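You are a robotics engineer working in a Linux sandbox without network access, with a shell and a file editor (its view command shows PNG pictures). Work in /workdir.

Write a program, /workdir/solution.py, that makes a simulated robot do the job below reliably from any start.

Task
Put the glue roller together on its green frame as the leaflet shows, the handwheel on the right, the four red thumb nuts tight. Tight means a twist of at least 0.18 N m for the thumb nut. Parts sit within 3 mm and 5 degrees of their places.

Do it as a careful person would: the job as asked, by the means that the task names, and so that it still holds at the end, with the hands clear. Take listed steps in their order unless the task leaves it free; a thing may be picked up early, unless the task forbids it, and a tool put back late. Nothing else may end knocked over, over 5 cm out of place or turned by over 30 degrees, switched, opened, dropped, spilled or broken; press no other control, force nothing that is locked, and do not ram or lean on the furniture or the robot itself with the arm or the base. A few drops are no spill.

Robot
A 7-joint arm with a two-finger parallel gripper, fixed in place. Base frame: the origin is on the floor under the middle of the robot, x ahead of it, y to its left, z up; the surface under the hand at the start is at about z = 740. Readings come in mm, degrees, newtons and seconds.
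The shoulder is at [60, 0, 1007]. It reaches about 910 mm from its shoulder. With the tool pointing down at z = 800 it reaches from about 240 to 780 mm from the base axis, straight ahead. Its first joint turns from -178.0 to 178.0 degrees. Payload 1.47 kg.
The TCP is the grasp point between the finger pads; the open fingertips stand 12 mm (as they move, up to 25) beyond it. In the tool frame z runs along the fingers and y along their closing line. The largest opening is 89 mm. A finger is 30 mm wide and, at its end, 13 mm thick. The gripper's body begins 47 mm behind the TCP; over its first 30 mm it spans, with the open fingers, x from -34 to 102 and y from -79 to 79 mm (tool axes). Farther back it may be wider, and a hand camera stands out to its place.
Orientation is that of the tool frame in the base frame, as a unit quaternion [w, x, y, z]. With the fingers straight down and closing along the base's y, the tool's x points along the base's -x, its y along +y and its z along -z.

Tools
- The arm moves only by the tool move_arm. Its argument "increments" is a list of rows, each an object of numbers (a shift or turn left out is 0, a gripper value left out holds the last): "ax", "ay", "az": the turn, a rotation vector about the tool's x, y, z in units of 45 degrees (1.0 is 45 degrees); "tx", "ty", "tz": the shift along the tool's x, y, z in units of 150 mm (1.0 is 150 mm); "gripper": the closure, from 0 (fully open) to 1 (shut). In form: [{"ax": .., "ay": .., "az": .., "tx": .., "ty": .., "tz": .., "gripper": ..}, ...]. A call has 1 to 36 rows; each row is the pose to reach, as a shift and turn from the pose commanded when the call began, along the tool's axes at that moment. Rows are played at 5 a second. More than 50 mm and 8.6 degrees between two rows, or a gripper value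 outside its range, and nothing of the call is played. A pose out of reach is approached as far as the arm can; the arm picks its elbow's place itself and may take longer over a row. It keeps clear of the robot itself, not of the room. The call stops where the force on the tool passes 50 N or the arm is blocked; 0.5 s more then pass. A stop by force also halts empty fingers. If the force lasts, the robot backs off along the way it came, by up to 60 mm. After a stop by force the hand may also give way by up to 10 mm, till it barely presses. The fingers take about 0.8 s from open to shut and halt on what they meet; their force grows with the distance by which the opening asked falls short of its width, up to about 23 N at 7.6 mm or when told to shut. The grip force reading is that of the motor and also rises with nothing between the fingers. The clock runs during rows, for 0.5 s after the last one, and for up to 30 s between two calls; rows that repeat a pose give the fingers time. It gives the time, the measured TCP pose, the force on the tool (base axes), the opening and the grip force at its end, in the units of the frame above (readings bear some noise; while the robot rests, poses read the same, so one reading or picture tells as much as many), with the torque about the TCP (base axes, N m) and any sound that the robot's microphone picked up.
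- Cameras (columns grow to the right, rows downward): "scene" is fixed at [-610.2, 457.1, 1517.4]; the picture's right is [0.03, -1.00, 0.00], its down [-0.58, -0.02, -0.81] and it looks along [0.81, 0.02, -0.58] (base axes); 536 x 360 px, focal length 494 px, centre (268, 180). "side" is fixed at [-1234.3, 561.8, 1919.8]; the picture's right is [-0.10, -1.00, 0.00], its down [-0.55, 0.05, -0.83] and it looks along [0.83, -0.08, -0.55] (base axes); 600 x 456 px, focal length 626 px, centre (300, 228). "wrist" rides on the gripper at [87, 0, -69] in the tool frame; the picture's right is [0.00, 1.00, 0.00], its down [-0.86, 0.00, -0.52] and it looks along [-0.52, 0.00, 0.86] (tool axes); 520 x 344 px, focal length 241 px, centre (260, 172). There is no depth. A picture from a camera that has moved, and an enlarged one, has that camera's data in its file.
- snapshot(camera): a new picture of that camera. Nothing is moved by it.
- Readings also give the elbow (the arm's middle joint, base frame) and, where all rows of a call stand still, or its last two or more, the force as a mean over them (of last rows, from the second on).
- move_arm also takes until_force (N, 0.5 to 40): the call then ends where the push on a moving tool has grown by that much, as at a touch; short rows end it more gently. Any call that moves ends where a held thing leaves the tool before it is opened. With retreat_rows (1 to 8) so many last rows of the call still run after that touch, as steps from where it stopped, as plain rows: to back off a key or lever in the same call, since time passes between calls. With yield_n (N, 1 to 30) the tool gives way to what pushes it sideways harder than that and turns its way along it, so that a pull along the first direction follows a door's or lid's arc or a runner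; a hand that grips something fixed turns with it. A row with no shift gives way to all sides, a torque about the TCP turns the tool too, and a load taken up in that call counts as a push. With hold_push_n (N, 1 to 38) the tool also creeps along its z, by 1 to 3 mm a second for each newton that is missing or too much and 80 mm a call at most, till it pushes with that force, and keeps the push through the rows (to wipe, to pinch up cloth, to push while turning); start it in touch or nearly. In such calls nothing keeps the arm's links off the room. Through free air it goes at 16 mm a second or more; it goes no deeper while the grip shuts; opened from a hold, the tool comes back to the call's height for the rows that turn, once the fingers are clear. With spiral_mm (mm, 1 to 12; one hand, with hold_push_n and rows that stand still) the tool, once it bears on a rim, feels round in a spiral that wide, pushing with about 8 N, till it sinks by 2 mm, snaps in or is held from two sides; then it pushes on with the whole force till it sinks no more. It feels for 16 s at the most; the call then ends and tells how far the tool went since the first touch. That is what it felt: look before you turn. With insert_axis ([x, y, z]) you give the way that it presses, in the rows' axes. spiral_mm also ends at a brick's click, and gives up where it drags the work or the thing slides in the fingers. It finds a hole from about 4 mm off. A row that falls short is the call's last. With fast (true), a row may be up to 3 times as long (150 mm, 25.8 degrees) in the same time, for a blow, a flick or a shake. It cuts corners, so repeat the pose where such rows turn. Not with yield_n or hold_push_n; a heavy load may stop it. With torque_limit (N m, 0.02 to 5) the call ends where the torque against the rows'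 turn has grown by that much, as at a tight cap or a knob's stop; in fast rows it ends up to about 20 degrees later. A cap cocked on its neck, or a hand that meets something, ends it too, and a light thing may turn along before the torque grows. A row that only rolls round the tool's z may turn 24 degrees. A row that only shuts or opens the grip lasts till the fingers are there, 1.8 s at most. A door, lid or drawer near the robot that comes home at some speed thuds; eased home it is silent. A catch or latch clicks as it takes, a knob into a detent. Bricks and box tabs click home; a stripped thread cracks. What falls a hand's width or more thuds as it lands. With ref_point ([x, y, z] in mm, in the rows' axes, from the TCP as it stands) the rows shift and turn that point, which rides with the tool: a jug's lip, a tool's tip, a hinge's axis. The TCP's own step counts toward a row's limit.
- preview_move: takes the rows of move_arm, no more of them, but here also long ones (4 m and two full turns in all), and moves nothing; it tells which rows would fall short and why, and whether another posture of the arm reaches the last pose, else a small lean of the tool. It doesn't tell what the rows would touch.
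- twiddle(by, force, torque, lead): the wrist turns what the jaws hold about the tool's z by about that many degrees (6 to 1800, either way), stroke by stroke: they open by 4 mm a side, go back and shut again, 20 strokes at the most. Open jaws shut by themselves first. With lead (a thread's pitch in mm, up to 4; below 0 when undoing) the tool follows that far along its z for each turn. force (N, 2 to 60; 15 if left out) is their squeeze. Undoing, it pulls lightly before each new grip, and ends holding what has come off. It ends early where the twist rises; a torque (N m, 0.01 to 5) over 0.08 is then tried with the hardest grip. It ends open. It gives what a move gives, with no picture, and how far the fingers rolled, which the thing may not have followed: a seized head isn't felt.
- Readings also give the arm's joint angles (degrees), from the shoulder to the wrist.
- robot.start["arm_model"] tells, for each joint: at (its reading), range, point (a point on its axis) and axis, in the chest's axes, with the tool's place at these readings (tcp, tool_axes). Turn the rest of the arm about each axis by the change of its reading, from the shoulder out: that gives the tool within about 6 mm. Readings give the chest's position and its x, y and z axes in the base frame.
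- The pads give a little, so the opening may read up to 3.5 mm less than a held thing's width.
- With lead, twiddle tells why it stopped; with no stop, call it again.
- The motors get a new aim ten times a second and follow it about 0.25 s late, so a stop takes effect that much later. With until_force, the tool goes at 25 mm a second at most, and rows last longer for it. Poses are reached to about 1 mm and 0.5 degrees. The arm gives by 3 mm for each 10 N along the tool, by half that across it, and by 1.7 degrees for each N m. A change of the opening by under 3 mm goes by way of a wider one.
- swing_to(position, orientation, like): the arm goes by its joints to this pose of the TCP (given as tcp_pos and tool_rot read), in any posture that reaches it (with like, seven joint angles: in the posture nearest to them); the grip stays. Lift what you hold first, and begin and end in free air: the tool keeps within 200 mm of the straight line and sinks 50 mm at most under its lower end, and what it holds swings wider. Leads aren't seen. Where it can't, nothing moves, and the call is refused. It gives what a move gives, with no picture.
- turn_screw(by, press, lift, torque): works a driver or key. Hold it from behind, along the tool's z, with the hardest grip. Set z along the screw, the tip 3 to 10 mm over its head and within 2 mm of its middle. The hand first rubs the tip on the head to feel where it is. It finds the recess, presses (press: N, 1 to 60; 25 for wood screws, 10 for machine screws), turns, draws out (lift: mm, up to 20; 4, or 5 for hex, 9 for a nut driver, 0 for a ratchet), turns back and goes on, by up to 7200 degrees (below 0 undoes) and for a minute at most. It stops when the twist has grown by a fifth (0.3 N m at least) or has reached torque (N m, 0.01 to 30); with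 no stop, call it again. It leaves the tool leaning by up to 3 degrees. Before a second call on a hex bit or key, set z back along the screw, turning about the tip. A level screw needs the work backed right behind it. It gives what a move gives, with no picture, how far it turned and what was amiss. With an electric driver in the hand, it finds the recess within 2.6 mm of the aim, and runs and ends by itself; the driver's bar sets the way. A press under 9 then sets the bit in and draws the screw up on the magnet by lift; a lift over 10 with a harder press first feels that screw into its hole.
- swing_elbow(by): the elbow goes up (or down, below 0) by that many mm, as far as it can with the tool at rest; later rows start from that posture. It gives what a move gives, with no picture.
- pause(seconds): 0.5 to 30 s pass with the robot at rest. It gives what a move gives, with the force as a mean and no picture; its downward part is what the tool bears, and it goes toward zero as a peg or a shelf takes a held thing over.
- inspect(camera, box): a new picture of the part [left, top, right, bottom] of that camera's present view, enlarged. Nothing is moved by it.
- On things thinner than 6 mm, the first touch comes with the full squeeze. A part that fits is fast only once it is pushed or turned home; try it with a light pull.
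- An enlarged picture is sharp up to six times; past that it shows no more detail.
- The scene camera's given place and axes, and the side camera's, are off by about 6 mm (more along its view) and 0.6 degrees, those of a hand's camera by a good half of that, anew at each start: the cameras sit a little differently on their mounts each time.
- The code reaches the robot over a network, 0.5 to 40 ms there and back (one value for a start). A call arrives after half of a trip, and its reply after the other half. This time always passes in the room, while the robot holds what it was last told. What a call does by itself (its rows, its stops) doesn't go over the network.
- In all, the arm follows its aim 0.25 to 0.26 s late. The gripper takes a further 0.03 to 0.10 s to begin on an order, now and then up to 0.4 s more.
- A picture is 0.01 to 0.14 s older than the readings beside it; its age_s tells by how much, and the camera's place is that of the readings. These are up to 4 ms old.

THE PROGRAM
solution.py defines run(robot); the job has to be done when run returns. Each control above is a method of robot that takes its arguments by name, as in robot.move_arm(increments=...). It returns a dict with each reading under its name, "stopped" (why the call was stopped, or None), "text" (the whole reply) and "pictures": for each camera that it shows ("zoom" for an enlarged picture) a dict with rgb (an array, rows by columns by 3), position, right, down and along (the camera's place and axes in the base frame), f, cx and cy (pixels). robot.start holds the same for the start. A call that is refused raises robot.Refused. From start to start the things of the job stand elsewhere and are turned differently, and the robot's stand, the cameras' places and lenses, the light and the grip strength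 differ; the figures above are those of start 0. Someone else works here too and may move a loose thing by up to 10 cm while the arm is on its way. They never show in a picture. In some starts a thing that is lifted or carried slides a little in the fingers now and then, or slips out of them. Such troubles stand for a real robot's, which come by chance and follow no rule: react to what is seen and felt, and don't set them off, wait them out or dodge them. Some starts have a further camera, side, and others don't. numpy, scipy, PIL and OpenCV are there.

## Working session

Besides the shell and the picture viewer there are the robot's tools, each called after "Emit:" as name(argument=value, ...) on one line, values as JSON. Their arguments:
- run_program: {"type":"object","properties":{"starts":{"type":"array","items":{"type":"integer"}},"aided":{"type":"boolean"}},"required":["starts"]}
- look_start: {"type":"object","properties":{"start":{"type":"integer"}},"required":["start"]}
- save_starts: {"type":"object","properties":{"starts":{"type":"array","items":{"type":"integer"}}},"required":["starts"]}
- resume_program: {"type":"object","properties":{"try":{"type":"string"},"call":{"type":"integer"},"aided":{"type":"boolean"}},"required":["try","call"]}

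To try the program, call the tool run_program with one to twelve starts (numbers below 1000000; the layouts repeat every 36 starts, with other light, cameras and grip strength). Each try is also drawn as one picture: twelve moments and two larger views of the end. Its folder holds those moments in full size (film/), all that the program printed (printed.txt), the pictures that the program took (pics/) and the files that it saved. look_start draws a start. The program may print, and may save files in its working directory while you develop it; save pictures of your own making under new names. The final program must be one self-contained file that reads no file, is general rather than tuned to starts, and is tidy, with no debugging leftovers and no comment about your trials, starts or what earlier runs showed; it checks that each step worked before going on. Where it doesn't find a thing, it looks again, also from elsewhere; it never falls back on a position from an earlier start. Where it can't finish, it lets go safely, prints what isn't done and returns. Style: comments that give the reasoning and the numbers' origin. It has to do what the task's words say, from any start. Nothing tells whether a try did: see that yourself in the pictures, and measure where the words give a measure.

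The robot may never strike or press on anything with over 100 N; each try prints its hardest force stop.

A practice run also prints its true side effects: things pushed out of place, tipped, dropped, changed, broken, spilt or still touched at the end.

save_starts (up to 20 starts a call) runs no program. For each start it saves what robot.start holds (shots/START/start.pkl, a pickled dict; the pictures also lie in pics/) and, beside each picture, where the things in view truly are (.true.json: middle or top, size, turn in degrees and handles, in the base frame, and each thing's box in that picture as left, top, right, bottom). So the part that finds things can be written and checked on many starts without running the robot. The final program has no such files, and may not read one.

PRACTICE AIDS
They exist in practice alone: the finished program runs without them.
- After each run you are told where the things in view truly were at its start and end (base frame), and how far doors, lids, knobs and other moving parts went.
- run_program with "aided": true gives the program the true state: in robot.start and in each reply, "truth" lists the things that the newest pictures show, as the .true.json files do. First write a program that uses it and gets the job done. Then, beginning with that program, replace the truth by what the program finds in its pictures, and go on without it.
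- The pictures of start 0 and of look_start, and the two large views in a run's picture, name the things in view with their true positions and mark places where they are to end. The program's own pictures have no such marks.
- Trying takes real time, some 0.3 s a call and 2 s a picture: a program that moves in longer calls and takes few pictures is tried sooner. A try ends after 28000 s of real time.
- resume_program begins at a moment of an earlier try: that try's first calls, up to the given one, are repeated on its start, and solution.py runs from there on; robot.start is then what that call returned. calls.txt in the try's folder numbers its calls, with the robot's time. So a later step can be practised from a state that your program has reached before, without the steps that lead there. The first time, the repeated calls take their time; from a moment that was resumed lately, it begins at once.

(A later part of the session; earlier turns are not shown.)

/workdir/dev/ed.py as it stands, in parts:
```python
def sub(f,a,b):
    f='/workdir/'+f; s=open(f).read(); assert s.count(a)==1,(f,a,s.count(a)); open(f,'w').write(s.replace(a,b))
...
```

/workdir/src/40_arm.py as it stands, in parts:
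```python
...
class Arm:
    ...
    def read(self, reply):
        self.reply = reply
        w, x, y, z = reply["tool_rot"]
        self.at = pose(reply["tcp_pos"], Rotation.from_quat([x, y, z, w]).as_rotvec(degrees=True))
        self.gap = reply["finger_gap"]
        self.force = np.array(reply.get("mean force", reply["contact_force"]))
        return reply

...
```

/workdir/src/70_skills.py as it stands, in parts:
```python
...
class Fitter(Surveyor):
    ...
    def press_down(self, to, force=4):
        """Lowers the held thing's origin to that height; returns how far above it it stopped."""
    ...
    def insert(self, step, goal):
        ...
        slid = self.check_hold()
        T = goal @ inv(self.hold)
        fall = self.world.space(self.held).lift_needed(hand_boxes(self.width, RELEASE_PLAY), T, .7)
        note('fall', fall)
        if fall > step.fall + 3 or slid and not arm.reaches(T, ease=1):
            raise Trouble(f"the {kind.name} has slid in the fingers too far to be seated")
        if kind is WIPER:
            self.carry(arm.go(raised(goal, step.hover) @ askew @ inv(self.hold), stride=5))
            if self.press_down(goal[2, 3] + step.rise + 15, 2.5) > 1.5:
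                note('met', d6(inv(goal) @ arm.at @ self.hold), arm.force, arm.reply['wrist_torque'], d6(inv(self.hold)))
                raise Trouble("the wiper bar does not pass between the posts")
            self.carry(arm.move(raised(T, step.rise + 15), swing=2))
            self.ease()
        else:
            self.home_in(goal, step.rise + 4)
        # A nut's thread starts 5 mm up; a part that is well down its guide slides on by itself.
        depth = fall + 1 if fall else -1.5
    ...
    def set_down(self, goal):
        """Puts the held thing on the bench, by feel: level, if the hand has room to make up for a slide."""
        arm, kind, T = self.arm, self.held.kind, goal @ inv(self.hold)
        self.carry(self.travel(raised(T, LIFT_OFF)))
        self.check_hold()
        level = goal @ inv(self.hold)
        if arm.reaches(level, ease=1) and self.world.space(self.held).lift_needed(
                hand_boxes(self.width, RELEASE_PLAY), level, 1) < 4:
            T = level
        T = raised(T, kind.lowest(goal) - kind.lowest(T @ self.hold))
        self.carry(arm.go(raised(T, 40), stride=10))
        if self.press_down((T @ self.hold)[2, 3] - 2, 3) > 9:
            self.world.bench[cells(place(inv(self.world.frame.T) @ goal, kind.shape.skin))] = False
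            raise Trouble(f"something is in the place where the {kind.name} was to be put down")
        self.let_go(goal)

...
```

```bash
cd /workdir && cat src/50_world.py
```

```text
# ---------------------------------------------------------------- room to move

BENCH_LEVEL = 740  # as the task gives it; the survey checks it
CRUISE = 200  # height of the lowest point on the way across: 30 over the studs
CELL = 4      # of the bench's map, which is laid out in the frame's axes
BENCH_GRID = np.stack(np.meshgrid(np.arange(-900., 900, CELL), np.arange(-400., 500, CELL), 0), -1)[:, :, 0]


def cells(points):
    """The map's rows and columns at these points."""
    col, row = np.moveaxis(np.round((points - BENCH_GRID[0, 0])[..., :2] / CELL).astype(int), -1, 0)
    return np.clip(row, 0, len(BENCH_GRID) - 1), np.clip(col, 0, BENCH_GRID.shape[1] - 1)


class Thing:
    def __init__(self, kind, T):
        self.kind, self.T = kind, T
        self.examined = False  # measured from close by since it last moved
        self.strayed = False   # found again after it went missing, so it may lie any way up
        self.home = False      # seen on its seat
        self.failed = []       # grips that did not work on it where it lies

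    @property
    def body(self):
        return self.kind.shape, self.T

    @property
    def middle(self):
        return place(self.T, self.kind.shape.middle)

    @property
    def skin(self):
        return place(self.T, self.kind.shape.skin)


def crossing(boxes, points, way):
    """How far along `way` the boxes can be shifted and still hold one of the
    points; 0 if they meet none from where they are on."""
    way = np.where(np.abs(way) < 1e-4, 1e-4, way)
    q = np.ascontiguousarray((points / way).T, np.float32)
    ends = np.sort(boxes / way[:, None], axis=2).astype(np.float32)
    enter = reduce(np.maximum, [q[k] - ends[:, k, 1:] for k in range(3)])
    leave = reduce(np.minimum, [q[k] - ends[:, k, :1] for k in range(3)])
    return leave[enter < leave].max(initial=0)


class Space:
    """Obstacles: points on things, the bench top, and walls (normal, offset)."""
    CORNERS = np.array(list(itertools.product((0, 1), repeat=3)))

    def __init__(self, points, level, walls):
        self.points, self.level, self.walls = np.asfortranarray(points), level, walls

    def near(self, spot, radius=300):
        return Space(self.points[norm(self.points[:, :2] - spot[:2], axis=1) < radius], self.level, self.walls)

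    def distance_to_line(self, a, b):
        """From the nearest of the points that stand high enough to matter."""
        points = self.points[self.points[:, 2] > min(a[2], b[2]) - FOREARM_ROOM] - a
        share = np.clip(points @ (b - a) / norm(b - a) ** 2, 0, 1)
        return norm(points - share[:, None] * (b - a), axis=1).min(initial=np.inf)

    def lift_needed(self, boxes, T, margin):
        """How far the boxes, posed at T, must be raised to be free there and above."""
        corners = place(T, boxes[:, [0, 1, 2], self.CORNERS].reshape(-1, 3))
        if any((corners @ normal).max() > offset - 2 * margin for normal, offset in self.walls):
            return np.inf
        low, high = corners.min(0), corners.max(0)
        x, y, z = self.points.T
        reach = 2 * margin
        under = (x > low[0] - reach) & (x < high[0] + reach) & (y > low[1] - reach) & (y < high[1] + reach)
        points = (self.points[under & (z > low[2] - reach)] - T[:3, 3]) @ T[:3, :3]
        return max(self.level + 1 - low[2], crossing(boxes + [-margin, margin], points, T[2, :3]))

    def free(self, boxes, T, margin):
        return self.lift_needed(boxes, T, margin) <= 0


class World:
    """Where everything is believed to be."""

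    def __init__(self, frame):
        self.frame = frame
        self.things = []
        self.clutter = np.zeros((0, 3))  # points on whatever else stands on the bench
        self.walls = []
        self.bench = np.zeros(BENCH_GRID.shape[:2], bool)  # where the bare top has been seen
        self.top = None                  # the bench top's x and y ranges, in the frame's axes
        self.leaflet = np.full(BENCH_GRID.shape[1], 1e4)  # the y of its foot at each x of the grid

    @property
    def level(self):
        return self.frame.T[2, 3]

    def bodies(self, *but):
        return [t.body for t in [self.frame] + self.things if t not in but]

    def loose(self, *but):
        return [t for t in self.things if t.kind.handles and not t.home and t not in but]

    def lacks(self, kind):
        return kind.count - sum(t.kind is kind for t in self.things)

    def on_top(self, spots):
        """Which of these places (x, y) lie on the bench top and not behind the leaflet's foot."""
        local = (spots[:, :2] - self.frame.T[:2, 3]) @ self.frame.T[:2, :2]
        before = local[:, 1] < np.interp(local[:, 0], BENCH_GRID[0, :, 0], self.leaflet)
        return before & ((local > self.top[:, 0]) & (local < self.top[:, 1])).all(1)

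    def clashes(self, new):
        """Whether a supposed thing would take much the same room as a known one."""
        def within(a, b):
            shape, points = b.kind.shape, place(inv(b.T), a.skin)
            if not b.kind.handles:
                return (shape.distance(points) < -1).mean()
            return ((points > shape.low - 1) & (points < shape.high + 1)).all(1).mean() * bool(a.kind.handles)

        return any(max(within(new, t), within(t, new)) > .2 for t in [self.frame] + self.things
                   if norm(t.middle - new.middle) < t.kind.radius + new.kind.radius + 60)

    def space(self, *but):
        points = [t.skin for t in [self.frame] + self.things if t not in but]
        return Space(np.vstack(points + [self.clutter]), self.level, self.walls)

    def over(self, kind, T, things):
        """Those that reach over a thing lying at T, or into its place, rather than lie under it."""
        back, found = inv(T), []
        for other in things:
            if norm((other.middle - T[:3, 3])[:2]) < kind.radius + other.kind.radius + 40:
                points = place(back, other.skin - 2 * UP)  # less 2 mm for what merely touches
                above, below = [kind.shape.hides(place(back, T[:3, 3] + a * 1e4 * UP), points).sum() for a in SIDES]
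                if above > 2 + below / 4:
                    found.append(other)
        return found

    def pinned(self, thing, *but):
        """Whether another lies on it. Two that seem to lie on each other only touch."""
        on_it = self.over(thing.kind, thing.T, self.loose(thing, *but))
        return any(not self.over(other.kind, other.T, [thing]) for other in on_it)

    def roofed(self, thing):
        """Whether a fitted part stands over it, which lifting it would throw off its seat."""
        return bool(self.over(thing.kind, thing.T, [t for t in self.things if t.home]))

    def vacant(self, kind, T, *but):
        """Whether, seen from above, no loose thing comes within a few millimetres of one lying at T."""
        outline = KDTree(place(T, kind.shape.skin)[:, :2])
        return all(outline.query(t.skin[:, :2], distance_upper_bound=5)[0].min() > 5 for t in self.loose(*but))

    def touching(self, thing, within):
        """The other loose things that come so near it."""
        return [t for t in self.loose(thing) if thing.kind.shape.distance(place(inv(thing.T), t.skin)).min() < within]

    def room(self, usable, *but):
        """For each cell of the map, how far it is to one that is not usable or has something on it."""
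        bare = usable.astype(np.uint8)
        bare[cells(place(inv(self.frame.T), self.space(*but).points))] = 0
        return cv2.distanceTransform(bare, cv2.DIST_L2, 5) * CELL


# ---------------------------------------------------------------- grips

RELEASE_PLAY = 3.5  # the pads give by up to 1.75 a side; as much again frees the thing
LIFT_OFF = 85       # straight up by this much clears a standing spacer


class Grip:
    """The tool's pose in a thing's axes, and the width held."""

    def __init__(self, T, width):
        self.T, self.width = T, width


@lru_cache(None)
def grips(kind):
    """All ways to lay the pads on the kind's handles: tool poses, widths and costs. A good
    one has much of the pad on the face, with the thing's weight hanging right under it."""
    found = []
    for handle, width, half, (low, high) in kind.handles:
        face = np.array([(u, 0, z) for u in np.linspace(-half, half, 2 * int(half) + 1)
                         for z in np.linspace(low, high, int(high - low) + 1)])
        face, tip = place(handle, face), tip_depth(width)
        for flip, tilt in itertools.product((0, 180), range(0, 360, 10)):
            R = handle @ spin(2, flip) @ spin(1, tilt) @ DOWN
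            local, centre = place(inv(R), face), place(inv(R), kind.centre)
            x, z = local[:, 0], local[:, 2]
            shifts = [s for s in range(-70, 71, 5 if half < 20 else 7) if x.min() - 9 < centre[0] + s < x.max() + 9]
            for shift, bite in itertools.product(shifts, (3.5, 4.8, 7, 10, 14, 19, 26)):
                under = np.abs(x - centre[0] - shift) <= 15
                depth = z[under].min() + bite
                touch = under & (z <= depth - .5)
                if touch.sum() < 12 or depth > z[under].max() + 15:
                    continue
                area = touch.sum() * (bite if low == high else 1)
                lever = norm([x[touch].mean() - centre[0], shift / 2, centre[1]])
                cost = 60 / np.sqrt(area) + 12 / bite + lever / (4 + np.hypot(x[touch].std(), z[touch].std()))
                found.append((R @ pose((centre[0] + shift, 0, depth - tip)), width, cost))
    return [np.array(column) for column in zip(*found)]


def posture_costs(arm, tools, lift=LIFT_OFF):
    """Upright, untwisted and well bent suits the wrist best; past 62 degrees of lean it would meet the bench."""
    lean = np.degrees(np.arccos(np.clip(-tools[:, 2, 2], -1, 1)))
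    fine = lean < 62
    fine[fine] = arm.reaches(tools[fine]) & arm.reaches(raised(tools[fine], lift))
    costs = np.full(len(tools), np.inf)
    _, twist, _, bend = arm.posture(tools[fine])
    costs[fine] = lean[fine] / 15 + (twist / 120) ** 2 + np.maximum(LEAST_BEND - bend, 0)
    return costs


class Plan:
    """Take a thing by this grip with the fingers `play` wider a side, and
    bring it to the goal. With a grip of no width it is dragged there."""

    def __init__(self, thing, grip, play, goal):
        self.thing, self.grip, self.play, self.goal = thing, grip, play, goal


class Mover:
    """Plans moves of one thing from where it lies, for a step or else to put it down."""

    def __init__(self, arm, thing, space, step=None):
        self.arm, self.thing, self.space, self.here = arm, thing, space, space.near(thing.T[:3, 3])
        self.fall, self.lift = (step.fall, max(step.hover, LIFT_OFF)) if step else (0, LIFT_OFF)
        tools, widths, costs = grips(thing.kind)
        costs = costs + posture_costs(arm, thing.T @ tools)
        failures = sum((norm(tools[:, :3, 3] - T[:3, 3], axis=1) < 15) & (np.abs(tools[:, :3, 1] @ T[:3, 1]) > .8)
                       for T in thing.failed)
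        costs += np.where(failures < 3, 8 * failures, np.inf)
        costs += 3 * sum(tools[:, :3, 2] @ T[:3, 2] > .99 for T in thing.failed)  # or the way in was at fault
        if step:  # held by one wall, a thing droops too much to be fitted
            costs[np.abs((tools[:, :3, 1] * tools[:, :3, 3]).sum(1)) > 20] = np.inf
        if step and thing.kind is NUT:  # the tool's z has to be the thread's axis
            costs[(tools[:, 2, 2] > -.999) | (norm(tools[:, :2, 3], axis=1) > .1)] = np.inf
        usable = np.isfinite(costs)
        self.tools, self.costs = tools[usable], costs[usable]
        self.options = list(map(Grip, self.tools, widths[usable].tolist()))
        self.rooms = {}

    def room_to_take(self, grip):
        """How much wider than the thing the fingers can come down, and the cost of that little."""
        if grip not in self.rooms:
            T, skin = self.thing.T @ grip.T, place(inv(grip.T), self.thing.kind.shape.skin)
            slant = int(abs(T[2, 1]) * 8)  # fingers that close at a slant still rise straight up
            room = None, np.inf
            for play, margin, cost in ((2, 1, 9), (3.5, 2, 3), (5, 3.5, 1), (8, 6, 0)):
                if not self.here.free(hand_boxes(grip.width, play + slant), T, margin) or crossing(
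                        hand_boxes(grip.width + 2 * play) + [-1, 1], skin, -UP):
                    break
                room = play + slant, cost
            self.rooms[grip] = room if room[0] and self.arm.clears(T, self.space) else (None, np.inf)
        return self.rooms[grip]

    def plan(self, goals):
        """The best grip that has room at the thing and at one of the goals, or None."""
        costs = np.array([self.costs + posture_costs(self.arm, goal @ self.tools, self.lift) for goal in goals])
        there = [self.space.near(goal[:3, 3]) for goal in goals]
        best, least = None, np.inf
        for k in np.argsort(costs, axis=None):
            g, i = divmod(k, len(self.options))
            if costs[g, i] >= least:
                break
            grip = self.options[i]
            play, cost = self.room_to_take(grip)
            if costs[g, i] + cost < least:
                T, boxes = goals[g] @ grip.T, hand_boxes(grip.width, RELEASE_PLAY)
                short, snug = [there[g].lift_needed(boxes, T, margin) for margin in (1.5, 4)]
                cost += costs[g, i] + (short > 0) + short / 4 + 3 * (snug > short + 4)
                if short <= self.fall and cost < least and self.arm.clears(raised(T, short), self.space):
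                    best, least = Plan(self.thing, grip, play, goals[g]), cost
        return best


def merit_of_places(arm, world, spots, room):
    """Of spots in the frame's axes: room for the hand all round, far
    from the bench's edges, neither at arm's length nor close in."""
    tools = np.array([tool_pose(p, 0) for p in place(world.frame.T, spots * [1, 1, 0] + LIFT_OFF * UP)])
    edge = np.abs(spots[:, :2, None] - world.top).min((1, 2))
    strain = np.maximum(np.abs(arm.posture(tools).stretch - .65) - .2, 0)
    return np.minimum(room, 70) + np.minimum(edge, 140) / 2 - 400 * strain


def free_places(arm, world, thing, turns, without=()):
    """For each of the best places to put a thing down, the poses it may have there, so
    many turns from upright: on bare bench, with room round it and within easy reach.
    A roller needs a cradle."""
    kind, F = thing.kind, world.frame.T
    postures = [side for side in kind.sides if kind.turns(side) == turns]
    if not postures:
        return []
    if kind.rolls:
        cradles = [raised(t.T, kind.rest) for t in world.things if t.kind is CRADLE]
        return [[T, T @ spin(2, 180)] for T in cradles if not world.over(kind, T, world.loose(thing, *without))]
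    distance = world.room(world.bench, thing, *without)
    spots = BENCH_GRID[::3, ::3][distance[::3, ::3] > 12]
    poses = [spin(2, heading) @ side for side in postures for heading in range(0, 360, 30)]
    footprints = [np.unique(np.round(place(T, kind.shape.skin) * [1, 1, 0] / 6), axis=0) * 6 for T in poses]
    room = np.array([distance[cells(spots[:, None] + footprint)].min(1) for footprint in footprints]).T
    merit = merit_of_places(arm, world, spots, room.max(1))
    best = []
    for i in np.argsort(norm(place(F, spots) - thing.middle, axis=1) / 40 - merit):
        if room[i].max() > 12 and len(best) < 8 and all(norm(spots[i] - spots[k]) > 60 for k in best):
            best.append(i)
    return [[F @ pose(spots[i]) @ T for T, r in zip(poses, room[i]) if r > max(12, .5 * room[i].max())] for i in best]


def plans_aside(arm, world, thing, turns, without=()):
    """Moves that leave the thing in a free place, so many turns from upright:
    the best one to each place, then the next best."""
    mover, places = Mover(arm, thing, world.space(thing, *without)), free_places(arm, world, thing, turns, without)
    for _ in range(2):
        for goals in places:
            plan = mover.plan(goals) if goals else None
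            goals[:] = [goal for goal in goals if plan and goal is not plan.goal]
            if plan:
                yield plan


def better_places(arm, world, thing, without):
    """For each way that a thing can slide along the bench, the shift that
    leaves it best placed, if that is with room round it; the best first."""
    kind, F, skin = thing.kind, world.frame.T, thing.skin
    space = world.space(thing, *without)
    distance = world.room(world.on_top(place(F, BENCH_GRID.reshape(-1, 3))).reshape(world.bench.shape), thing, *without)

    def merit(shift):
        room = distance[cells(place(inv(F), skin + shift))].min()
        return merit_of_places(arm, world, place(inv(F), [thing.middle + shift]), room)[0] if room > 14 else -np.inf

    def gap(shift):
        points = space.near(thing.middle + shift, kind.radius + 40).points
        return kind.shape.distance(place(inv(thing.T), points - shift)).min(initial=1)

    def slides(shift):  # it may go on grazing what it touches now
        return gap(shift) > gap(0 * UP) - 1 and world.on_top(skin + shift).all()

    found = [best_of((merit(shift) - norm(shift) / 20, shift)
                     for shift in itertools.takewhile(slides, np.outer(np.arange(10, 300, 10), way)))
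             for way in ring((0, 0), 1, 24) @ F[:3, :2].T]
    found = [(gain, shift) for gain, shift in found if shift is not None and gain > merit(0 * UP) + 8]
    return [shift for _, shift in sorted(found, key=lambda f: -f[0])]


def plan_drag(arm, world, thing, without=()):
    """Where the fingers have no room round a thing, their shut tips may still press on
    its top and slide it to a place where they have. That may take several pulls."""
    kind, boxes, space = thing.kind, hand_boxes(0), world.space(thing, *without)
    shifts = [] if kind.rolls or kind.lowest(thing.T) > world.level + 18 else better_places(arm, world, thing, without)
    if not shifts:
        return None

    def clear(T):
        return (arm.reaches(T) and arm.reaches(raised(T, 50), ease=1)
                and space.free(boxes, raised(T, 2), 2) and arm.clears(T, space))

    size, tools = kind.shape.high - kind.shape.low, []
    along = sorted((d for d in range(-60, 61, 20) if abs(d) < size.max() / 2 - 8), key=abs)
    for lean, d, heading in itertools.product((0, 10, -10, 20, -20), along, range(0, 360, 30)):
        spot = place(thing.T, kind.centre) + d * thing.T[:3, size.argmax()] * [1, 1, 0] - 30 * UP
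        T = tool_pose(spot, bearing(world.frame.T[:, 0]) + heading, (0, lean, 0))
        T = T @ pose((13 * np.sign(lean), 0, -tip_depth(0)))  # a leaning tip presses with its corner
        tools.append(raised(T, Space(thing.skin, world.level, []).lift_needed(boxes, T, 0)))

    def first_pull(steps):
        """The press that gets farthest through these shifts, and how far, if others can take over from there."""
        best = 0, None
        for T in tools:  # a less central or upright press has to get clearly farther
            if best[0] < len(steps) and all(clear(pose(steps[k]) @ T) for k in (0, min(best[0] + 2, len(steps) - 1))):
                best = best_of([best, (len(list(itertools.takewhile(lambda step: clear(pose(step) @ T), steps))), T)])
        n, T = best
        if n == len(steps) or n > 4 and first_pull(steps[n - 1:]):
            return Plan(thing, Grip(inv(thing.T) @ T, 0), 0, pose(steps[n - 1]) @ thing.T)

    for shift in shifts[:3]:
        end = pose(shift) @ kind.squared(thing.T)
        mover = Mover(arm, Thing(kind, raised(end, world.level - kind.lowest(end))), space)
        if any(mover.room_to_take(grip)[0] for grip in mover.options):
            if plan := first_pull(np.linspace(0 * UP, shift, round(norm(shift) / 10) + 1)):
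                return plan
    return None


def plan_step(arm, world, step):
    """The next move toward a step: its part to the seat if that can be done at once,
    else the part to a free place for a fresh grip, else out of the way with what
    hinders either, else a drag. Returns the plan and whether it ends on the seat."""
    kind, seat = step.kind, world.frame.T @ pose(step.seat)
    parts = sorted((t for t in world.loose() if t.kind is kind), key=lambda t: (not t.examined, kind.turns(t.T)))

    def liftable(thing, without):
        return not world.pinned(thing, *without) and not world.roofed(thing)

    def to_seat(thing, *without):
        if liftable(thing, without) and world.vacant(kind, seat, thing, *without):
            return Mover(arm, thing, world.space(thing, *without), step).plan([seat @ S for S in kind.symmetries])

    def moves(thing, most_turns, without):
        """To free places, the more upright ones first. One move makes one turn at most."""
        if liftable(thing, without):
            for turns in range(max(thing.kind.turns(thing.T) - 1, 0), most_turns + 1):
                yield from plans_aside(arm, world, thing, turns, without)

    def aside(thing, *without):
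        plans = moves(thing, thing.kind.turns(thing.T), without)
        return next((plan for plan in plans if norm((plan.goal - thing.T)[:3, 3]) > 40), None)

    def drag(thing, *without):
        if not world.pinned(thing, *without):
            return plan_drag(arm, world, thing, without)

    def for_fresh_grip(thing, *without):
        """A move that leaves the part a turn more upright, or where the next move gets on."""
        turns = kind.turns(thing.T)
        for plan in moves(thing, turns, without):
            after = Thing(kind, plan.goal)
            if turns == 0:
                gets_on = to_seat(after, thing, *without)
            else:
                gets_on = kind.turns(plan.goal) < turns or any(moves(after, turns - 1, (thing, *without)))
            if gets_on:
                return plan

    def hindrances(move, thing):
        """The fewest loose things that must go for the move to work. The hand needs about 130 mm round it."""
        near = world.touching(thing, 130 + 150 * (move is drag))
        near += [t for t in world.touching(Thing(kind, seat), 130) if move is to_seat and t not in near + [thing]]
        if not near or not move(thing, *near):
            return []
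        for other in sorted(near, key=lambda t: -norm(t.middle - thing.middle)):
            if move(thing, *(t for t in near if t is not other)):
                near.remove(other)
        return near

    def making_way(move, thing, tried=()):
        """A move that takes something out of the way of this one for good, or out of the way of that."""
        def helps(plan):
            if plan:
                other, before = plan.thing, plan.thing.T
                other.T = plan.goal
                works = move(thing, *(t for t in hindering if t is not other))
                other.T = before
                return works

        hindering = hindrances(move, thing)
        attempts = [moves(t, t.kind.turns(t.T), ()) for t in hindering] + [map(drag, hindering)]
        deeper = (making_way(aside, t, (*tried, thing, *hindering)) for t in hindering if t not in tried)
        return next(itertools.chain(filter(helps, itertools.chain(*attempts)), filter(None, deeper)), None)

    # A tumbled part is better set upright first: straight to its seat, the hand would lean far
    # over. One that is hard to take is better put down first too, as more grips will do for that.
    ways = sorted(itertools.product((to_seat, for_fresh_grip), parts),
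                  key=lambda way: way[0] is to_seat and (kind.turns(way[1].T) > 0 or len(way[1].failed) > 1))
    for move, thing in ways:
        if plan := move(thing):
            return plan, move is to_seat
    for move, thing in ways + list(itertools.product((drag, aside), parts)):
        if plan := move in (drag, aside) and move(thing) or making_way(move, thing):
            return plan, False
    raise NoRoom(parts + [t for part in parts for t in world.touching(part, 15) if t not in parts],
                 f"there is no room to take hold of the {kind.name} and seat it")


# ---------------------------------------------------------------- the leaflet's steps

class Step:
    """One part and its seat in the frame's axes.
    entry: the height of the part's origin at which it first meets a guide
    fall: how far it may slide down its guide by itself, where the hand can't follow"""

    def __init__(self, kind, seat, entry, fall=0):
        self.kind, self.seat, self.fall = kind, np.array(seat, float), fall
        self.rise = entry - seat[2]
        self.hover = max(self.rise + 10, 179 - seat[2])  # it arrives 10 mm over the studs

    def goal_for(self, thing, world):
        """Of the seat's poses that look alike, the one turned most as the thing is."""
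        goals = [world.frame.T @ pose(self.seat) @ S for S in self.kind.symmetries]
        return min(goals, key=lambda goal: norm(turn_of(inv(goal) @ thing.T)))

    def is_over_seat(self, thing, world):
        """Whether a thing is on this seat or in the guides that lead to it."""
        goal = self.goal_for(thing, world)
        x, y, z = (thing.T - goal)[:3, 3]
        return np.hypot(x, y) < 5 and z < self.rise + 12 and norm(turn_of(inv(goal) @ thing.T)) < 25


def both_sides(kind, z, entry, fall=0):
    return [Step(kind, (85 * a, 0, z), entry, fall) for a in SIDES]


STEPS = (both_sides(BRASS, 29, 144, 44) + [Step(TROUGH, (0, 0, 12), 17)]
         + [Step(STEEL, (0, 0, 49), 54)]
         + [Step(FEED, (0, -80, 66), 72), Step(WIPER, (0, 28.5, 46), 67, 10)]
         + both_sides(SPACER, 49, 144) + [Step(RUBBER, (0, 0, 123), 128)]
         + both_sides(BLACK, 123, 144, 4) + both_sides(BRIDGE, 144.7, 169)
         + [Step(NUT, (85 * a, 33 * b, 153.7), 169) for a, b in ((-1, -1), (-1, 1), (1, -1), (1, 1))])
```

```bash
cd /workdir && grep -B7 -A16 '^met' runs/032_start144/log.txt | cut -c1-220; echo; grep -B8 -A12 'does not pass' runs/030_start140/log.txt | cut -c1-200; for s in 159 160 157; do echo == $s; grep -B4 -A6 'PRINT.*\(found no\|no longer\)' runs/032_start$s/log.txt | cut -c1-200; done
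```

```text
plan orange wiper bar seat 8 6
last look [0.5, -0.2, -0.0, 0.0, 0.0, 0.0] 0.94 0.94
#v 24
#v rec 7
in hand False 0.82 0.96 0.97 [0.2, -0.1, -0.5, 0.1, 0.9, -0.1]
#v 25
fall 0.0
met [1.0, 0.0, 38.0, 0.1, 0.1, 13.7] [ 0.05 -0.15 -0.34] [-0.01, 0.0, -0.03] [22.5, -0.0, 48.0, 180.0, -0.0, 0.1]
PRINT orange wiper bar: the wiper bar does not pass between the posts
#v rec 8
in hand True 0.79 0.79 0.94 [-1.4, 0.6, 3.0, 0.0, 4.7, 0.1]
#v 26
examined orange wiper bar [1.6, -0.0, -0.0, -0.0, 0.0, 0.2] 0.96 2 [-444.0, -26.4, -0.0, -0.0, -0.0, 90.2] 0
#v 27
plan orange wiper bar seat 8 6
last look [-0.4, -0.4, 0.0, -0.0, -0.0, 0.0] 0.93 0.93
#v 28
#v rec 9
in hand False 0.88 0.91 0.94 [-1.0, -0.2, 1.7, 0.1, 0.0, -0.1]
#v 29
fall 0.0
down [-0.5, -0.4, 0.2, -0.1, 0.0, -0.1] [ 0.5  -0.64  0.4 ]
seat [-0.8, -0.2, -1.1, 0.1, 0.2, -0.1] 0.96 2
#v 30

#v 25
plan orange wiper bar seat 7.52 8 6
last look [-0.4, 0.0, -0.0, 0.0, 0.0, -0.1] 0.99 0.99
#v 26
#v rec 9
in hand False 0.89 0.95 0.97 [-0.8, -0.0, -0.2, -0.4, 0.7, -0.0]
#v 27
fall 0.0
PRINT orange wiper bar: the wiper bar does not pass between the posts
#v rec 10
in hand False 0.98 1.0 0.95 [-0.4, -0.1, 0.5, 0.1, -0.2, 0.0]
#v 28
examined orange wiper bar [1.4, -0.2, -0.0, -0.0, -0.0, 0.0] 0.93 2 [-241.4, 92.2, -0.0, -0.0, 0.0, -180.0] 0
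#v 29
plan orange wiper bar seat 15.44 3.5 6
last look [0.2, -0.0, -0.0, 0.0, 0.0, 0.1] 0.98 0.98
#v 30
#v rec 11
in hand False 0.71 0.8 0.89 [-0.6, -0.6, 3.1, -0.0, 9.4, 0.4]
#v 31
fall 0.0
== 159
#v 42
plan black bearing block seat 8 20
last look [-0.1, -0.3, -0.0, 0.0, 0.0, -0.0] 0.96 0.96
#v 43
PRINT black bearing block: the fingers found no black bearing block between them
#v rec 12
#v rec 13
examined black bearing block [-0.4, -0.5, -0.1, -0.0, 0.0, 0.0] 0.96 3 [337.3, -10.7, -0.1, 0.0, 0.1, -168.0] 0
#v 44
FIND ['black bearing block'] -> [('black bearing block', [337.3, -10.7, 0.0, 0.0, 0.1, -168.0])]
plan black bearing block seat 5 20
== 160
#v 63
plan thumb nut seat 8 26.2
last look [0.4, 0.0, -0.0, -0.0, 0.0, 1.8] 1.0 1.0
#v 64
PRINT thumb nut: the fingers found no thumb nut between them
elbow 93.46 -> 69.51
elbow 77.91 -> 43.47
#v rec 16
#v rec 17
examined thumb nut [1.1, -0.4, -1.0, -0.2, -0.4, -92.6] 0.99 3 [181.2, 138.4, -0.8, 0.2, -0.4, 16.7] 0
#v 65
== 157
last look [0.0, -0.6, -0.0, 0.0, 0.0, -0.0] 0.91 0.91
#v 31
gone white spacer block
#v 32
PRINT white spacer block: the white spacer block is no longer where it was seen
#v rec 10
#v rec 11
examined white spacer block [1.2, -0.1, 72.2, 179.7, -0.2, -0.2] 0.99 3 [322.3, 226.7, 72.4, 92.8, 154.0, 0.4] 0
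#v 33
FIND ['white spacer block'] -> [('white spacer block', [322.3, 226.7, 74.3, 92.8, 154.0, 0.4])]
plan white spacer block seat 8 20
```

View /workdir/runs/032_start162/film.png

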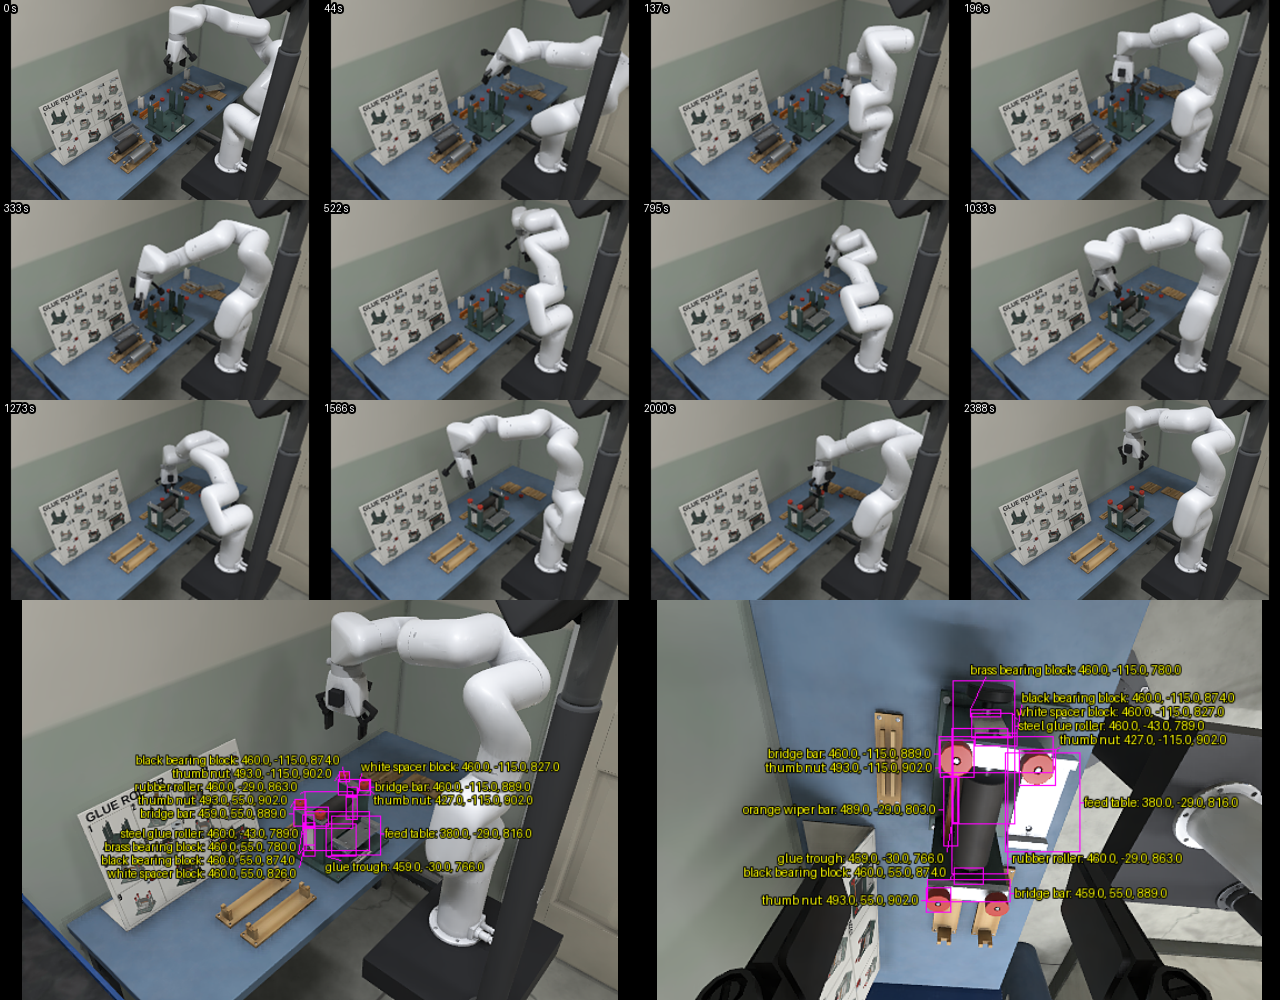

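```bash
cd /workdir && python - <<'E'
exec(open('dev/ed.py').read())
sub('src/70_skills.py','step.rise + 15, 2.5) > 1.5:','step.rise + 15, 2.5) > 6:')
sub('src/70_skills.py','''        if self.press_down((T @ self.hold)[2, 3] - 2, 3) > 9:
''','''        droop = kind.radius / 5 * (self.width < 4)  # held by one thin wall, a thing may hang 12 degrees askew
        if self.press_down((T @ self.hold)[2, 3] - 2, 3) > 9 + droop:
''')
E
cat build.sh; cat src/10_geometry.py src/20_models.py; grep -h twiddle runs/032_*/log.txt | sed 's/[0-9.-]\+/N/g' | sort | uniq -c | sort -rn | head
```

```text
#!/bin/bash
# usage: build.sh [dev files...]  -> solution.py; with no dev files the logging lines are stripped (final)
cd /workdir
if [ $# = 0 ]; then cat src/*.py | grep -vE '^\s*(note|keep|record)\(' > solution.py; else cat src/*.py "$@" > solution.py; fi
python3 -m py_compile solution.py
"""Puts the glue roller together on its green frame, in the leaflet's order.

The fixed cameras show roughly where the frame is. The hand's camera then scans
the bench, and models of the frame and the parts are fitted to the edges in its
pictures. For each step a planner picks a grip that has room both at the part and
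at its seat; failing that, it moves the part or what is in the way to a free place.
A part is lowered into its guides by feel and looked at on its seat before the next
is taken. One that has been moved or has slipped is looked for and taken anew.
"""
import itertools
import re
from collections import Counter, namedtuple
from functools import cached_property, lru_cache, reduce

import cv2
import numpy as np
from numpy.linalg import inv, norm
from scipy.ndimage import binary_opening, gaussian_filter, gaussian_filter1d, maximum_filter, median_filter
from scipy.spatial import KDTree
from scipy.spatial.transform import Rotation


class Failure(Exception):
    """The job can't go on; the text says what was seen or felt."""


class Trouble(Failure):
    """Something did not work out, but another try may."""


class Lost(Trouble):
    """These things are not where they were believed to be."""

    def __init__(self, things, text):
        super().__init__(text)
        self.things = things


class NoRoom(Lost):
    """By what is believed of these things, no move gets on."""


# ---------------------------------------------------------------- geometry
# Poses are 4 x 4 matrices; lengths are in mm and angles in degrees.

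UP = np.array([0, 0, 1.])


def pose(shift=(0, 0, 0), turn=(0, 0, 0)):
    T = np.eye(4)
    T[:3, :3] = Rotation.from_rotvec(turn, degrees=True).as_matrix()
    T[:3, 3] = shift
    return T


def spin(axis, angle):
    return pose(turn=np.eye(3)[axis] * angle)


def raised(T, dz):
    return pose((0, 0, dz)) @ T


def about(point, turn):
    return pose(point) @ turn @ pose(-np.asarray(point))


def turn_of(T):
    return Rotation.from_matrix(T[:3, :3]).as_rotvec(degrees=True)


def place(T, points):
    return np.asarray(points, float) @ T[:3, :3].T + T[:3, 3]


def wrap(angle):
    return (angle + 180) % 360 - 180


def bearing(v):
    return np.degrees(np.arctan2(v[1], v[0]))


def some(rows, n):
    """At most n of the rows, evenly spread."""
    return rows[::len(rows) // n + 1]


def best_of(scored):
    return max(scored, key=lambda pair: pair[0], default=(0, None))


def ring(centre, radius, n):
    a = np.arange(n) * 2 * np.pi / n
    return np.c_[np.cos(a), np.sin(a)] * radius + centre


class Prism:
    """A convex outline drawn out along one axis. The lengthwise edges of a
    round one show only where they form its silhouette."""

    def __init__(self, outline, span, axis=2, round_=False):
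        outline, n = np.array(outline, float), len(outline)
        order = np.roll([0, 1, 2], axis + 1)
        self.corners = np.vstack([np.c_[outline, np.full(n, z)] for z in sorted(span)])[:, order]
        e = np.roll(outline, -1, 0) - outline
        sides = np.c_[e[:, 1], -e[:, 0], np.zeros(n)] / norm(e, axis=1)[:, None]
        self.normals = np.vstack([sides, [[0, 0, -1], [0, 0, 1]]])[:, order]
        self.offsets = (self.corners @ self.normals.T).max(0)
        self.edges = []  # two corners, two faces, silhouette only
        for i in range(n):
            j = (i + 1) % n
            self.edges += [(i, j, i, n, False), (i + n, j + n, i, n + 1, False),
                           (j, j + n, i, j, round_)]


def spans(*sizes):
    """Each size is a (from, to) pair, or a half width about zero."""
    return np.array([sorted(s) if np.ndim(s) else (-s, s) for s in sizes], float)


def box(x, y, z):
    (x0, x1), (y0, y1), span = spans(x, y, z)
    return Prism([(x0, y0), (x1, y0), (x1, y1), (x0, y1)], span)


def rod(centre, radius, span, axis=2, sides=None):
    return Prism(ring(centre, radius, sides or (32 if radius > 10 else 16)), span, axis, True)


class Shape:
    """Convex solids joined into one body, with points along its edges to
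    match pictures and points all over it to keep clear of. A rounded one
    shows no upright edges."""

    def __init__(self, solids, holes=(), step=2.0, rounded=False):
        self.solids = solids
        self.normals = np.vstack([s.normals for s in solids])
        self.offsets = np.concatenate([s.offsets for s in solids])
        self.first = np.cumsum([0] + [len(s.offsets) for s in solids[:-1]])
        corners = np.vstack([s.corners for s in solids])
        self.low, self.high = corners.min(0), corners.max(0)
        self.middle = (self.low + self.high) / 2
        self.corners = np.array(list(itertools.product(*zip(self.low, self.high))))
        rows = []
        for s in solids:
            for i, j, f, g, round_ in s.edges:
                a, e = s.corners[i], s.corners[j] - s.corners[i]
                n = max(1, int(norm(e) / step))
                rows += [[*(a + e * (k + .5) / n), *(e / norm(e)), *s.normals[f], *s.normals[g], round_]
                         for k in range(n)]
        rows = np.array(rows)
        P, n1, n2 = rows[:, :3], rows[:, 6:9], rows[:, 9:12]
        # Where solids meet flush, their edges are none of the body's. Of the
        # three quadrants round an edge, none (ridge) or two (groove) are filled.
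        filled = sum(self.contains(P + .05 * d).astype(int) for d in (n1 - 1.5 * n2, n2 - 1.5 * n1, n1 + n2))
        square = np.abs((n1 * n2).sum(1)) < .2
        groove = square & (filled == 2)
        keep = groove | np.where(square, filled == 0, ~self.contains(P + .05 * (n1 + n2)))
        keep &= np.abs(rows[:, 5]) * rounded < .5
        rims = [[x + r * c, y + r * s, z, -s, c, 0, 0, 0, up, 0, 0, up, False]
                for x, y, z, r, up in holes for c, s in ring((0, 0), 1, 20)]
        rows = np.vstack([rows[keep], np.reshape(rims, (-1, 13))])
        self.points, self.tangents = rows[:, :3], rows[:, 3:6]
        self.n1, self.n2, self.round = rows[:, 6:9], rows[:, 9:12], rows[:, 12] > 0
        self.outward = (self.n1 + self.n2) / (1 + (self.n1 * self.n2).sum(1, keepdims=True))
        self.groove = np.r_[groove[keep], np.zeros(len(rims), bool)]
        self.skin = self._skin(max(3.0, step))

    def _skin(self, step):
        """Points on the faces, one to a cell of the given size."""
        found = [self.points]
        for s in self.solids:
            low, high = s.corners.min(0), s.corners.max(0)
            axes = [np.linspace(a, b, int((b - a) / step) + 2) for a, b in zip(low, high)]
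            grid = np.stack(np.meshgrid(*axes), -1).reshape(-1, 3)
            depth = (grid @ s.normals.T - s.offsets).max(1)
            found.append(grid[(depth < .01) & (depth > -step / 2)])
        found = np.vstack(found)
        return found[np.unique(np.round(found / step), axis=0, return_index=True)[1]]

    def distance(self, points):
        """About how far each point is outside the body; below 0 inside."""
        return np.maximum.reduceat(points @ self.normals.T - self.offsets, self.first, axis=1).min(1)

    def contains(self, points):
        return self.distance(points) < 0

    def first_hit(self, eye, rays):
        """How far each ray goes from eye till it meets the body; a million if it misses."""
        slope = rays @ self.normals.T
        slope[np.abs(slope) < 1e-9] = 1e-9
        t = (self.offsets - .02 - self.normals @ eye) / slope
        enter = np.maximum.reduceat(np.where(slope < 0, t, 0), self.first, axis=1)
        leave = np.minimum.reduceat(np.where(slope > 0, t, 1e6), self.first, axis=1)
        return np.where(enter < leave, enter, 1e6).min(1)

    def hides(self, eye, points):
        """Which points lie behind the body, seen from eye."""
        length = norm(points - eye, axis=1)
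        return self.first_hit(eye, (points - eye) / length[:, None]) < length - .4

    def edges_seen(self, eye, most):
        """Up to `most` of the edge points that show from eye."""
        f1, f2 = [(n * (eye - self.points)).sum(1) > 0 for n in (self.n1, self.n2)]
        i = some(np.flatnonzero(np.where(self.round, f1 != f2, f1 | f2 | self.groove)), most)
        return i[~self.hides(eye, self.points[i])]


# ---------------------------------------------------------------- the things
# Sizes were measured in close-up pictures. A standing thing's origin is the
# middle of its underside; a roller's is the middle of its barrel. The frame's
# x runs to the right as seen from its label, its y to the back.

SIDES = (-1, 1)


def frame_shape():
    solids = [box(108, (-112, 56), (0, 12))]
    for a in SIDES:
        solids += [box((79 * a, 91 * a), 47, (12, 29)),                          # sill
                   rod((42 * a, -80), 8, (12, 64)), rod((42 * a, -80), 9, (64, 66)),
                   rod((42 * a, -80), 3.8, (66, 71.5)),                          # column, cap and pin
                   box((69 * a, 74 * a), 12, (12, 17)),                          # trough's end stop
                   box((72 * a, 79 * a), (21, 25.2), (41, 67)),                  # wiper's slot
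                   box((72 * a, 79 * a), (31.8, 36), (41, 67))]
        for b in SIDES:
            solids += [box((79.1 * a, 90.9 * a), (12.5 * b, 47 * b), (29, 144)),  # post
                       rod((85 * a, 33 * b), 3, (144, 169)),                     # stud
                       box((37 * a, 53 * a), (30 * b, 34.6 * b), (12, 17))]      # trough's side stop
    return Shape(solids, step=3)


def block_shape(height, notch_below, notch_above):
    """H in plan, to slide between two posts; a notch takes a roller's shaft."""
    low, high = 5.5 * notch_below, height - 5.5 * notch_above
    solids = [box(6.5, 11.9, (low, high))]
    for a in SIDES:
        solids.append(box((6.5 * a, 9.8 * a), 16.9, (low, high)))
        for span in [(0, low)] * notch_below + [(high, height)] * notch_above:
            solids.append(box(6.5, (6.5 * a, 11.9 * a), span))
            solids += [box((6.5 * b, 9.8 * b), (6.5 * a, 16.9 * a), span) for b in SIDES]
    return Shape(solids, step=1.5)


def roller_shape(wheel):
    solids = [rod((0, 0), 22, (-55.5, 55.5), 0), rod((0, 0), 5, (-101, 112 if wheel else 101), 0)]
    solids += [rod((0, 0), 8, (63.2 * a, 73.1 * a), 0) for a in SIDES]
    return Shape(solids + [rod((0, 0), 25.6, (111.7, 125), 0)] * wheel, step=2.5)


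def trough_shape():
    walls = [s for a in SIDES for s in (box(67.7, (26.9 * a, 28.7 * a), (2, 28)),
                                        box((65.9 * a, 67.7 * a), 26.9, (2, 28)))]
    return Shape([box(67.7, 28.7, (0, 2))] + walls, step=2.5, rounded=True)


def drilled(solids, spots, radius, thickness):
    holes = [(x, y, z, radius, up) for x, y in spots for z, up in ((0, -1), (thickness, 1))]
    return Shape(solids, holes)


def rest_shape(x, y, rail_x, rail_y, rail_top):
    rails = [box(rail_x, (rail_y[0] * a, rail_y[1] * a), (7.7, rail_top)) for a in SIDES]
    return Shape([box(x, y, (0, 7.7))] + rails, step=3)


def cradle_shape():
    forks = [box((80 * a, 90 * a), 14, (7.7, 33)) for a in SIDES]
    forks += [box((80 * a, 90 * a), (6 * b, 14 * b), (33, 41)) for a in SIDES for b in SIDES]
    return Shape([box(100, 26, (0, 7.7))] + forks, step=3)


class Kind:
    """What is known of one sort of thing.
    handles: pairs of faces to grip, each as (pose, width, half length, heights);
        the fingers close along that pose's y
    period: the turn about its z after which it looks the same
    two_way: it is the same upside down
    rest: the height of its origin above the bench as it is laid out
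    balance: the x of its centre of mass"""

    def __init__(self, name, count, colour, shape, handles=(), period=180, two_way=False, rest=0, balance=0):
        self.name, self.count, self.colour, self.shape, self.handles = name, count, colour, shape, handles
        self.period, self.rest, self.rolls = period, rest, handles is BARREL
        self.centre = np.array([balance, 0, shape.middle[2]])
        self.radius = norm((shape.high - shape.low)[:2]) / 2
        self.symmetries = [spin(2, a) for a in range(0, 360, period)]
        if two_way:
            self.symmetries += [S @ about(shape.middle, spin(0, 180)) for S in self.symmetries]

    @cached_property
    def sides(self):
        """The thing's poses as it lies on the bench with each of its sides down."""
        flat = spin(2, 15 * (self.period == 30))  # a nut lies on a flat, not on a corner
        turns = ((0, 0, 0), (180, 0, 0), (90, 0, 0), (-90, 0, 0), (0, 90, 0), (0, -90, 0))[:1 if self.rolls else 6]
        found = []
        for R in (pose(turn=turn) @ flat @ S for turn in turns for S in self.symmetries):
            if all(norm(R[2, :3] - T[2, :3]) > .3 for T in found):
                x, y, _ = place(R, self.shape.middle)
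                found.append(pose((-x, -y, -self.lowest(R))) @ R)
        return found

    def lowest(self, T):
        return place(T, self.shape.skin)[:, 2].min()

    def rolled_upright(self, T):
        """A roller is the same at any turn about its axis; its z is kept up."""
        return T @ spin(0, np.degrees(np.arctan2(-T[2, 1], T[2, 2])) * self.rolls)

    def squared(self, T):
        """The pose turned by the least to lie flat on a side, with its lowest point kept."""
        up = T[:3, :3] @ max((side[2, :3] for side in self.sides), key=lambda up: up @ T[2, :3])
        turn = Rotation.align_vectors(UP, up)[0].as_rotvec(degrees=True)
        flat = about(place(T, self.shape.middle), pose(turn=turn)) @ T
        return raised(flat, self.lowest(T) - self.lowest(flat))

    def turns(self, T):
        """How many quarter turns, each about a line that the fingers can close
        along, it takes to set the thing upright from T."""
        up = T[2, :3]
        if self.rolls or any(S[2, 2] * up[2] > .7 for S in self.symmetries):
            return 0
        level = any(abs(H[2, 1]) < .1 and abs(H[:3, 1] @ up) < .7 for H, *_ in self.handles)
        return 1 if level and abs(up[2]) <= .7 else 2


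def block_kind(name, colour, height, notch_below, notch_above):
    heights = (2 * notch_below, height - 2 * notch_above)
    return Kind(name, 2, colour, block_shape(height, notch_below, notch_above),
                [(ALONG_X, 20, 17, heights), (ALONG_Y, 34, 10, (0, height)),
                 (raised(ALONG_Z, height / 2), height, 10, (-17, 17))],
                two_way=notch_below and notch_above)


ALONG_X, ALONG_Y, ALONG_Z = spin(2, 90), np.eye(4), spin(0, 90)
BARREL = [(ALONG_Y, 44, 55.5, (0, 0))]
FRAME = Kind("frame", 1, "green", frame_shape(), period=360)
BRASS = block_kind("brass bearing block", "brass", 20, False, True)
SPACER = block_kind("white spacer block", "metal", 74, True, True)
BLACK = block_kind("black bearing block", "black", 22, True, False)
TROUGH = Kind("glue trough", 1, "metal", trough_shape(),
              [(ALONG_Y, 58, 68, (0, 28)), (raised(ALONG_Z, 14), 28, 64, (-28, 28))]
              + [(pose((0, 28 * a, 0)), 2, 64, (4, 28)) for a in SIDES])
STEEL = Kind("steel glue roller", 1, "steel", roller_shape(True), BARREL, period=360, rest=38, balance=12)
RUBBER = Kind("rubber roller", 1, "black", roller_shape(False), BARREL, rest=38)
FEED = Kind("feed table", 1, "metal", drilled(
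    [box(65.6, 26.9, (0, 6))] + [box((54.5 * a, 65.6 * a), 26.9, (6, 20)) for a in SIDES],
    [(-42, 0), (42, 0)], 4.7, 6),
    [(ALONG_Y, 54, 66, (0, 6)), (raised(ALONG_Z, 3), 6, 50, (-27, 27))]
    + [(pose((60 * a, 0, 0)) @ ALONG_X, 11, 27, (8, 20)) for a in SIDES], rest=12)
WIPER = Kind("orange wiper bar", 1, "orange", Shape([box(78, 2.8, (0, 34))]),
             [(ALONG_Y, 6, 78, (0, 34)), (raised(ALONG_Z, 17), 34, 78, (-3, 3))], two_way=True, rest=8)
BRIDGE = Kind("bridge bar", 2, "metal", drilled([box(9.9, 46.9, (0, 9))], [(0, -33), (0, 33)], 4.05, 9),
              [(ALONG_X, 20, 47, (0, 9)), (raised(ALONG_X @ ALONG_Z, 4.5), 9, 47, (-10, 10))], two_way=True, rest=16.7)
NUT = Kind("thumb nut", 4, "red",
           Shape([rod((0, 0), 13.55, (5, 17), sides=12), rod((0, 0), 6, (0, 5))],
                 [(0, 0, 17, 3.35, 1), (0, 0, 0, 3.35, -1)], step=1.5),
           [(spin(2, a), 26.2, 3.5, (5, 17)) for a in range(15, 180, 30)]
           + [(raised(ALONG_Z, 8.5), 17, 4, (-4, 4))], period=30)
PARTS = [BRASS, TROUGH, STEEL, FEED, WIPER, SPACER, RUBBER, BLACK, BRIDGE, NUT]
CRADLE = Kind("roller cradle", 2, "wood", cradle_shape())
FEED_REST = Kind("feed table's rest", 1, "wood", rest_shape(40, 70, 30, (21, 29), 16.5))
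REST_UNDER = {STEEL: CRADLE, RUBBER: CRADLE,
              WIPER: Kind("wiper bar's stand", 1, "wood", rest_shape(70, 18, 50, (3, 10), 15)),
              BRIDGE: Kind("bridge bars' rest", 1, "wood", rest_shape(50, 52, 42, (16, 24), 16.7))}

# ---------------------------------------------------------------- the hand

OPENING = 88.8
CAMERA = pose((87, 0, -69)) @ spin(1, -31.2) @ spin(2, 90)  # in the tool frame
FOCAL = 241


def tip_depth(gap):
    """How far the fingertips stand beyond the TCP: they swing on 51 mm links."""
    return np.sqrt(51 ** 2 - (gap / 2 - 9) ** 2) - 25.7


def finger_boxes(gap, play=0):
    """The room that the fingers take as they open from gap by play a side."""
    tip, inner, outer = max(tip_depth(gap), tip_depth(gap + 2 * play)), gap / 2, gap / 2 + play
    return [b for a in SIDES for b in (
        spans(15.5, (inner * a, (outer + 8.5) * a), (tip - 41, tip)),            # pad and its plate
        spans(7.5, (inner * a, (outer + 15) * a), (tip - 45, tip - 8)),          # backing
        spans(14, (min(inner + 5, 22) * a, (outer + 20) * a), (-50, tip - 41)),  # link
        spans(10, (inner * a, (outer + 36) * a), (-60, tip - 46)))]              # heel


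BODY_BOXES = [spans(25.5, 51, (-75, -46.5)), spans(29, 53, (-100, -72)), spans(40, 55, (-260, -100)),
              spans(7, 87, (-92, -43)),                                          # outer knuckles
              spans((72, 111), 19, (-102, -62)), spans((25, 85), 8, (-135, -92)),  # camera, its arm
              spans((-56, -28), 22, (-130, -80))]                                # cable box


@lru_cache(None)
def hand_boxes(gap, play=0):
    return np.array(finger_boxes(gap, play) + BODY_BOXES)


@lru_cache(16)
def fingers_shape(gap):
    """The fingers as the wrist camera sees them, with a millimetre to spare."""
    return Shape([box(*(b + [-1, 1])) for b in finger_boxes(gap)], step=20)


     96 twiddle None N N N None
     94 twiddle the twist at the wrist rose to the torque asked for N N N None
      2 twiddle it turns too hard, or the strokes slip, at about N N m N N N None
```

```bash
cd /workdir && ./build.sh && python -m pyflakes solution.py 2>/dev/null; grep -nE '\b(note|keep|record)\(' solution.py; grep -nE 'truth|open\(|pickle|/workdir' solution.py; awk 'length>120' solution.py | wc -l; wc -l solution.py; cp solution.py dev/good/final_033.py
```

```text
0
2393 solution.py
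```

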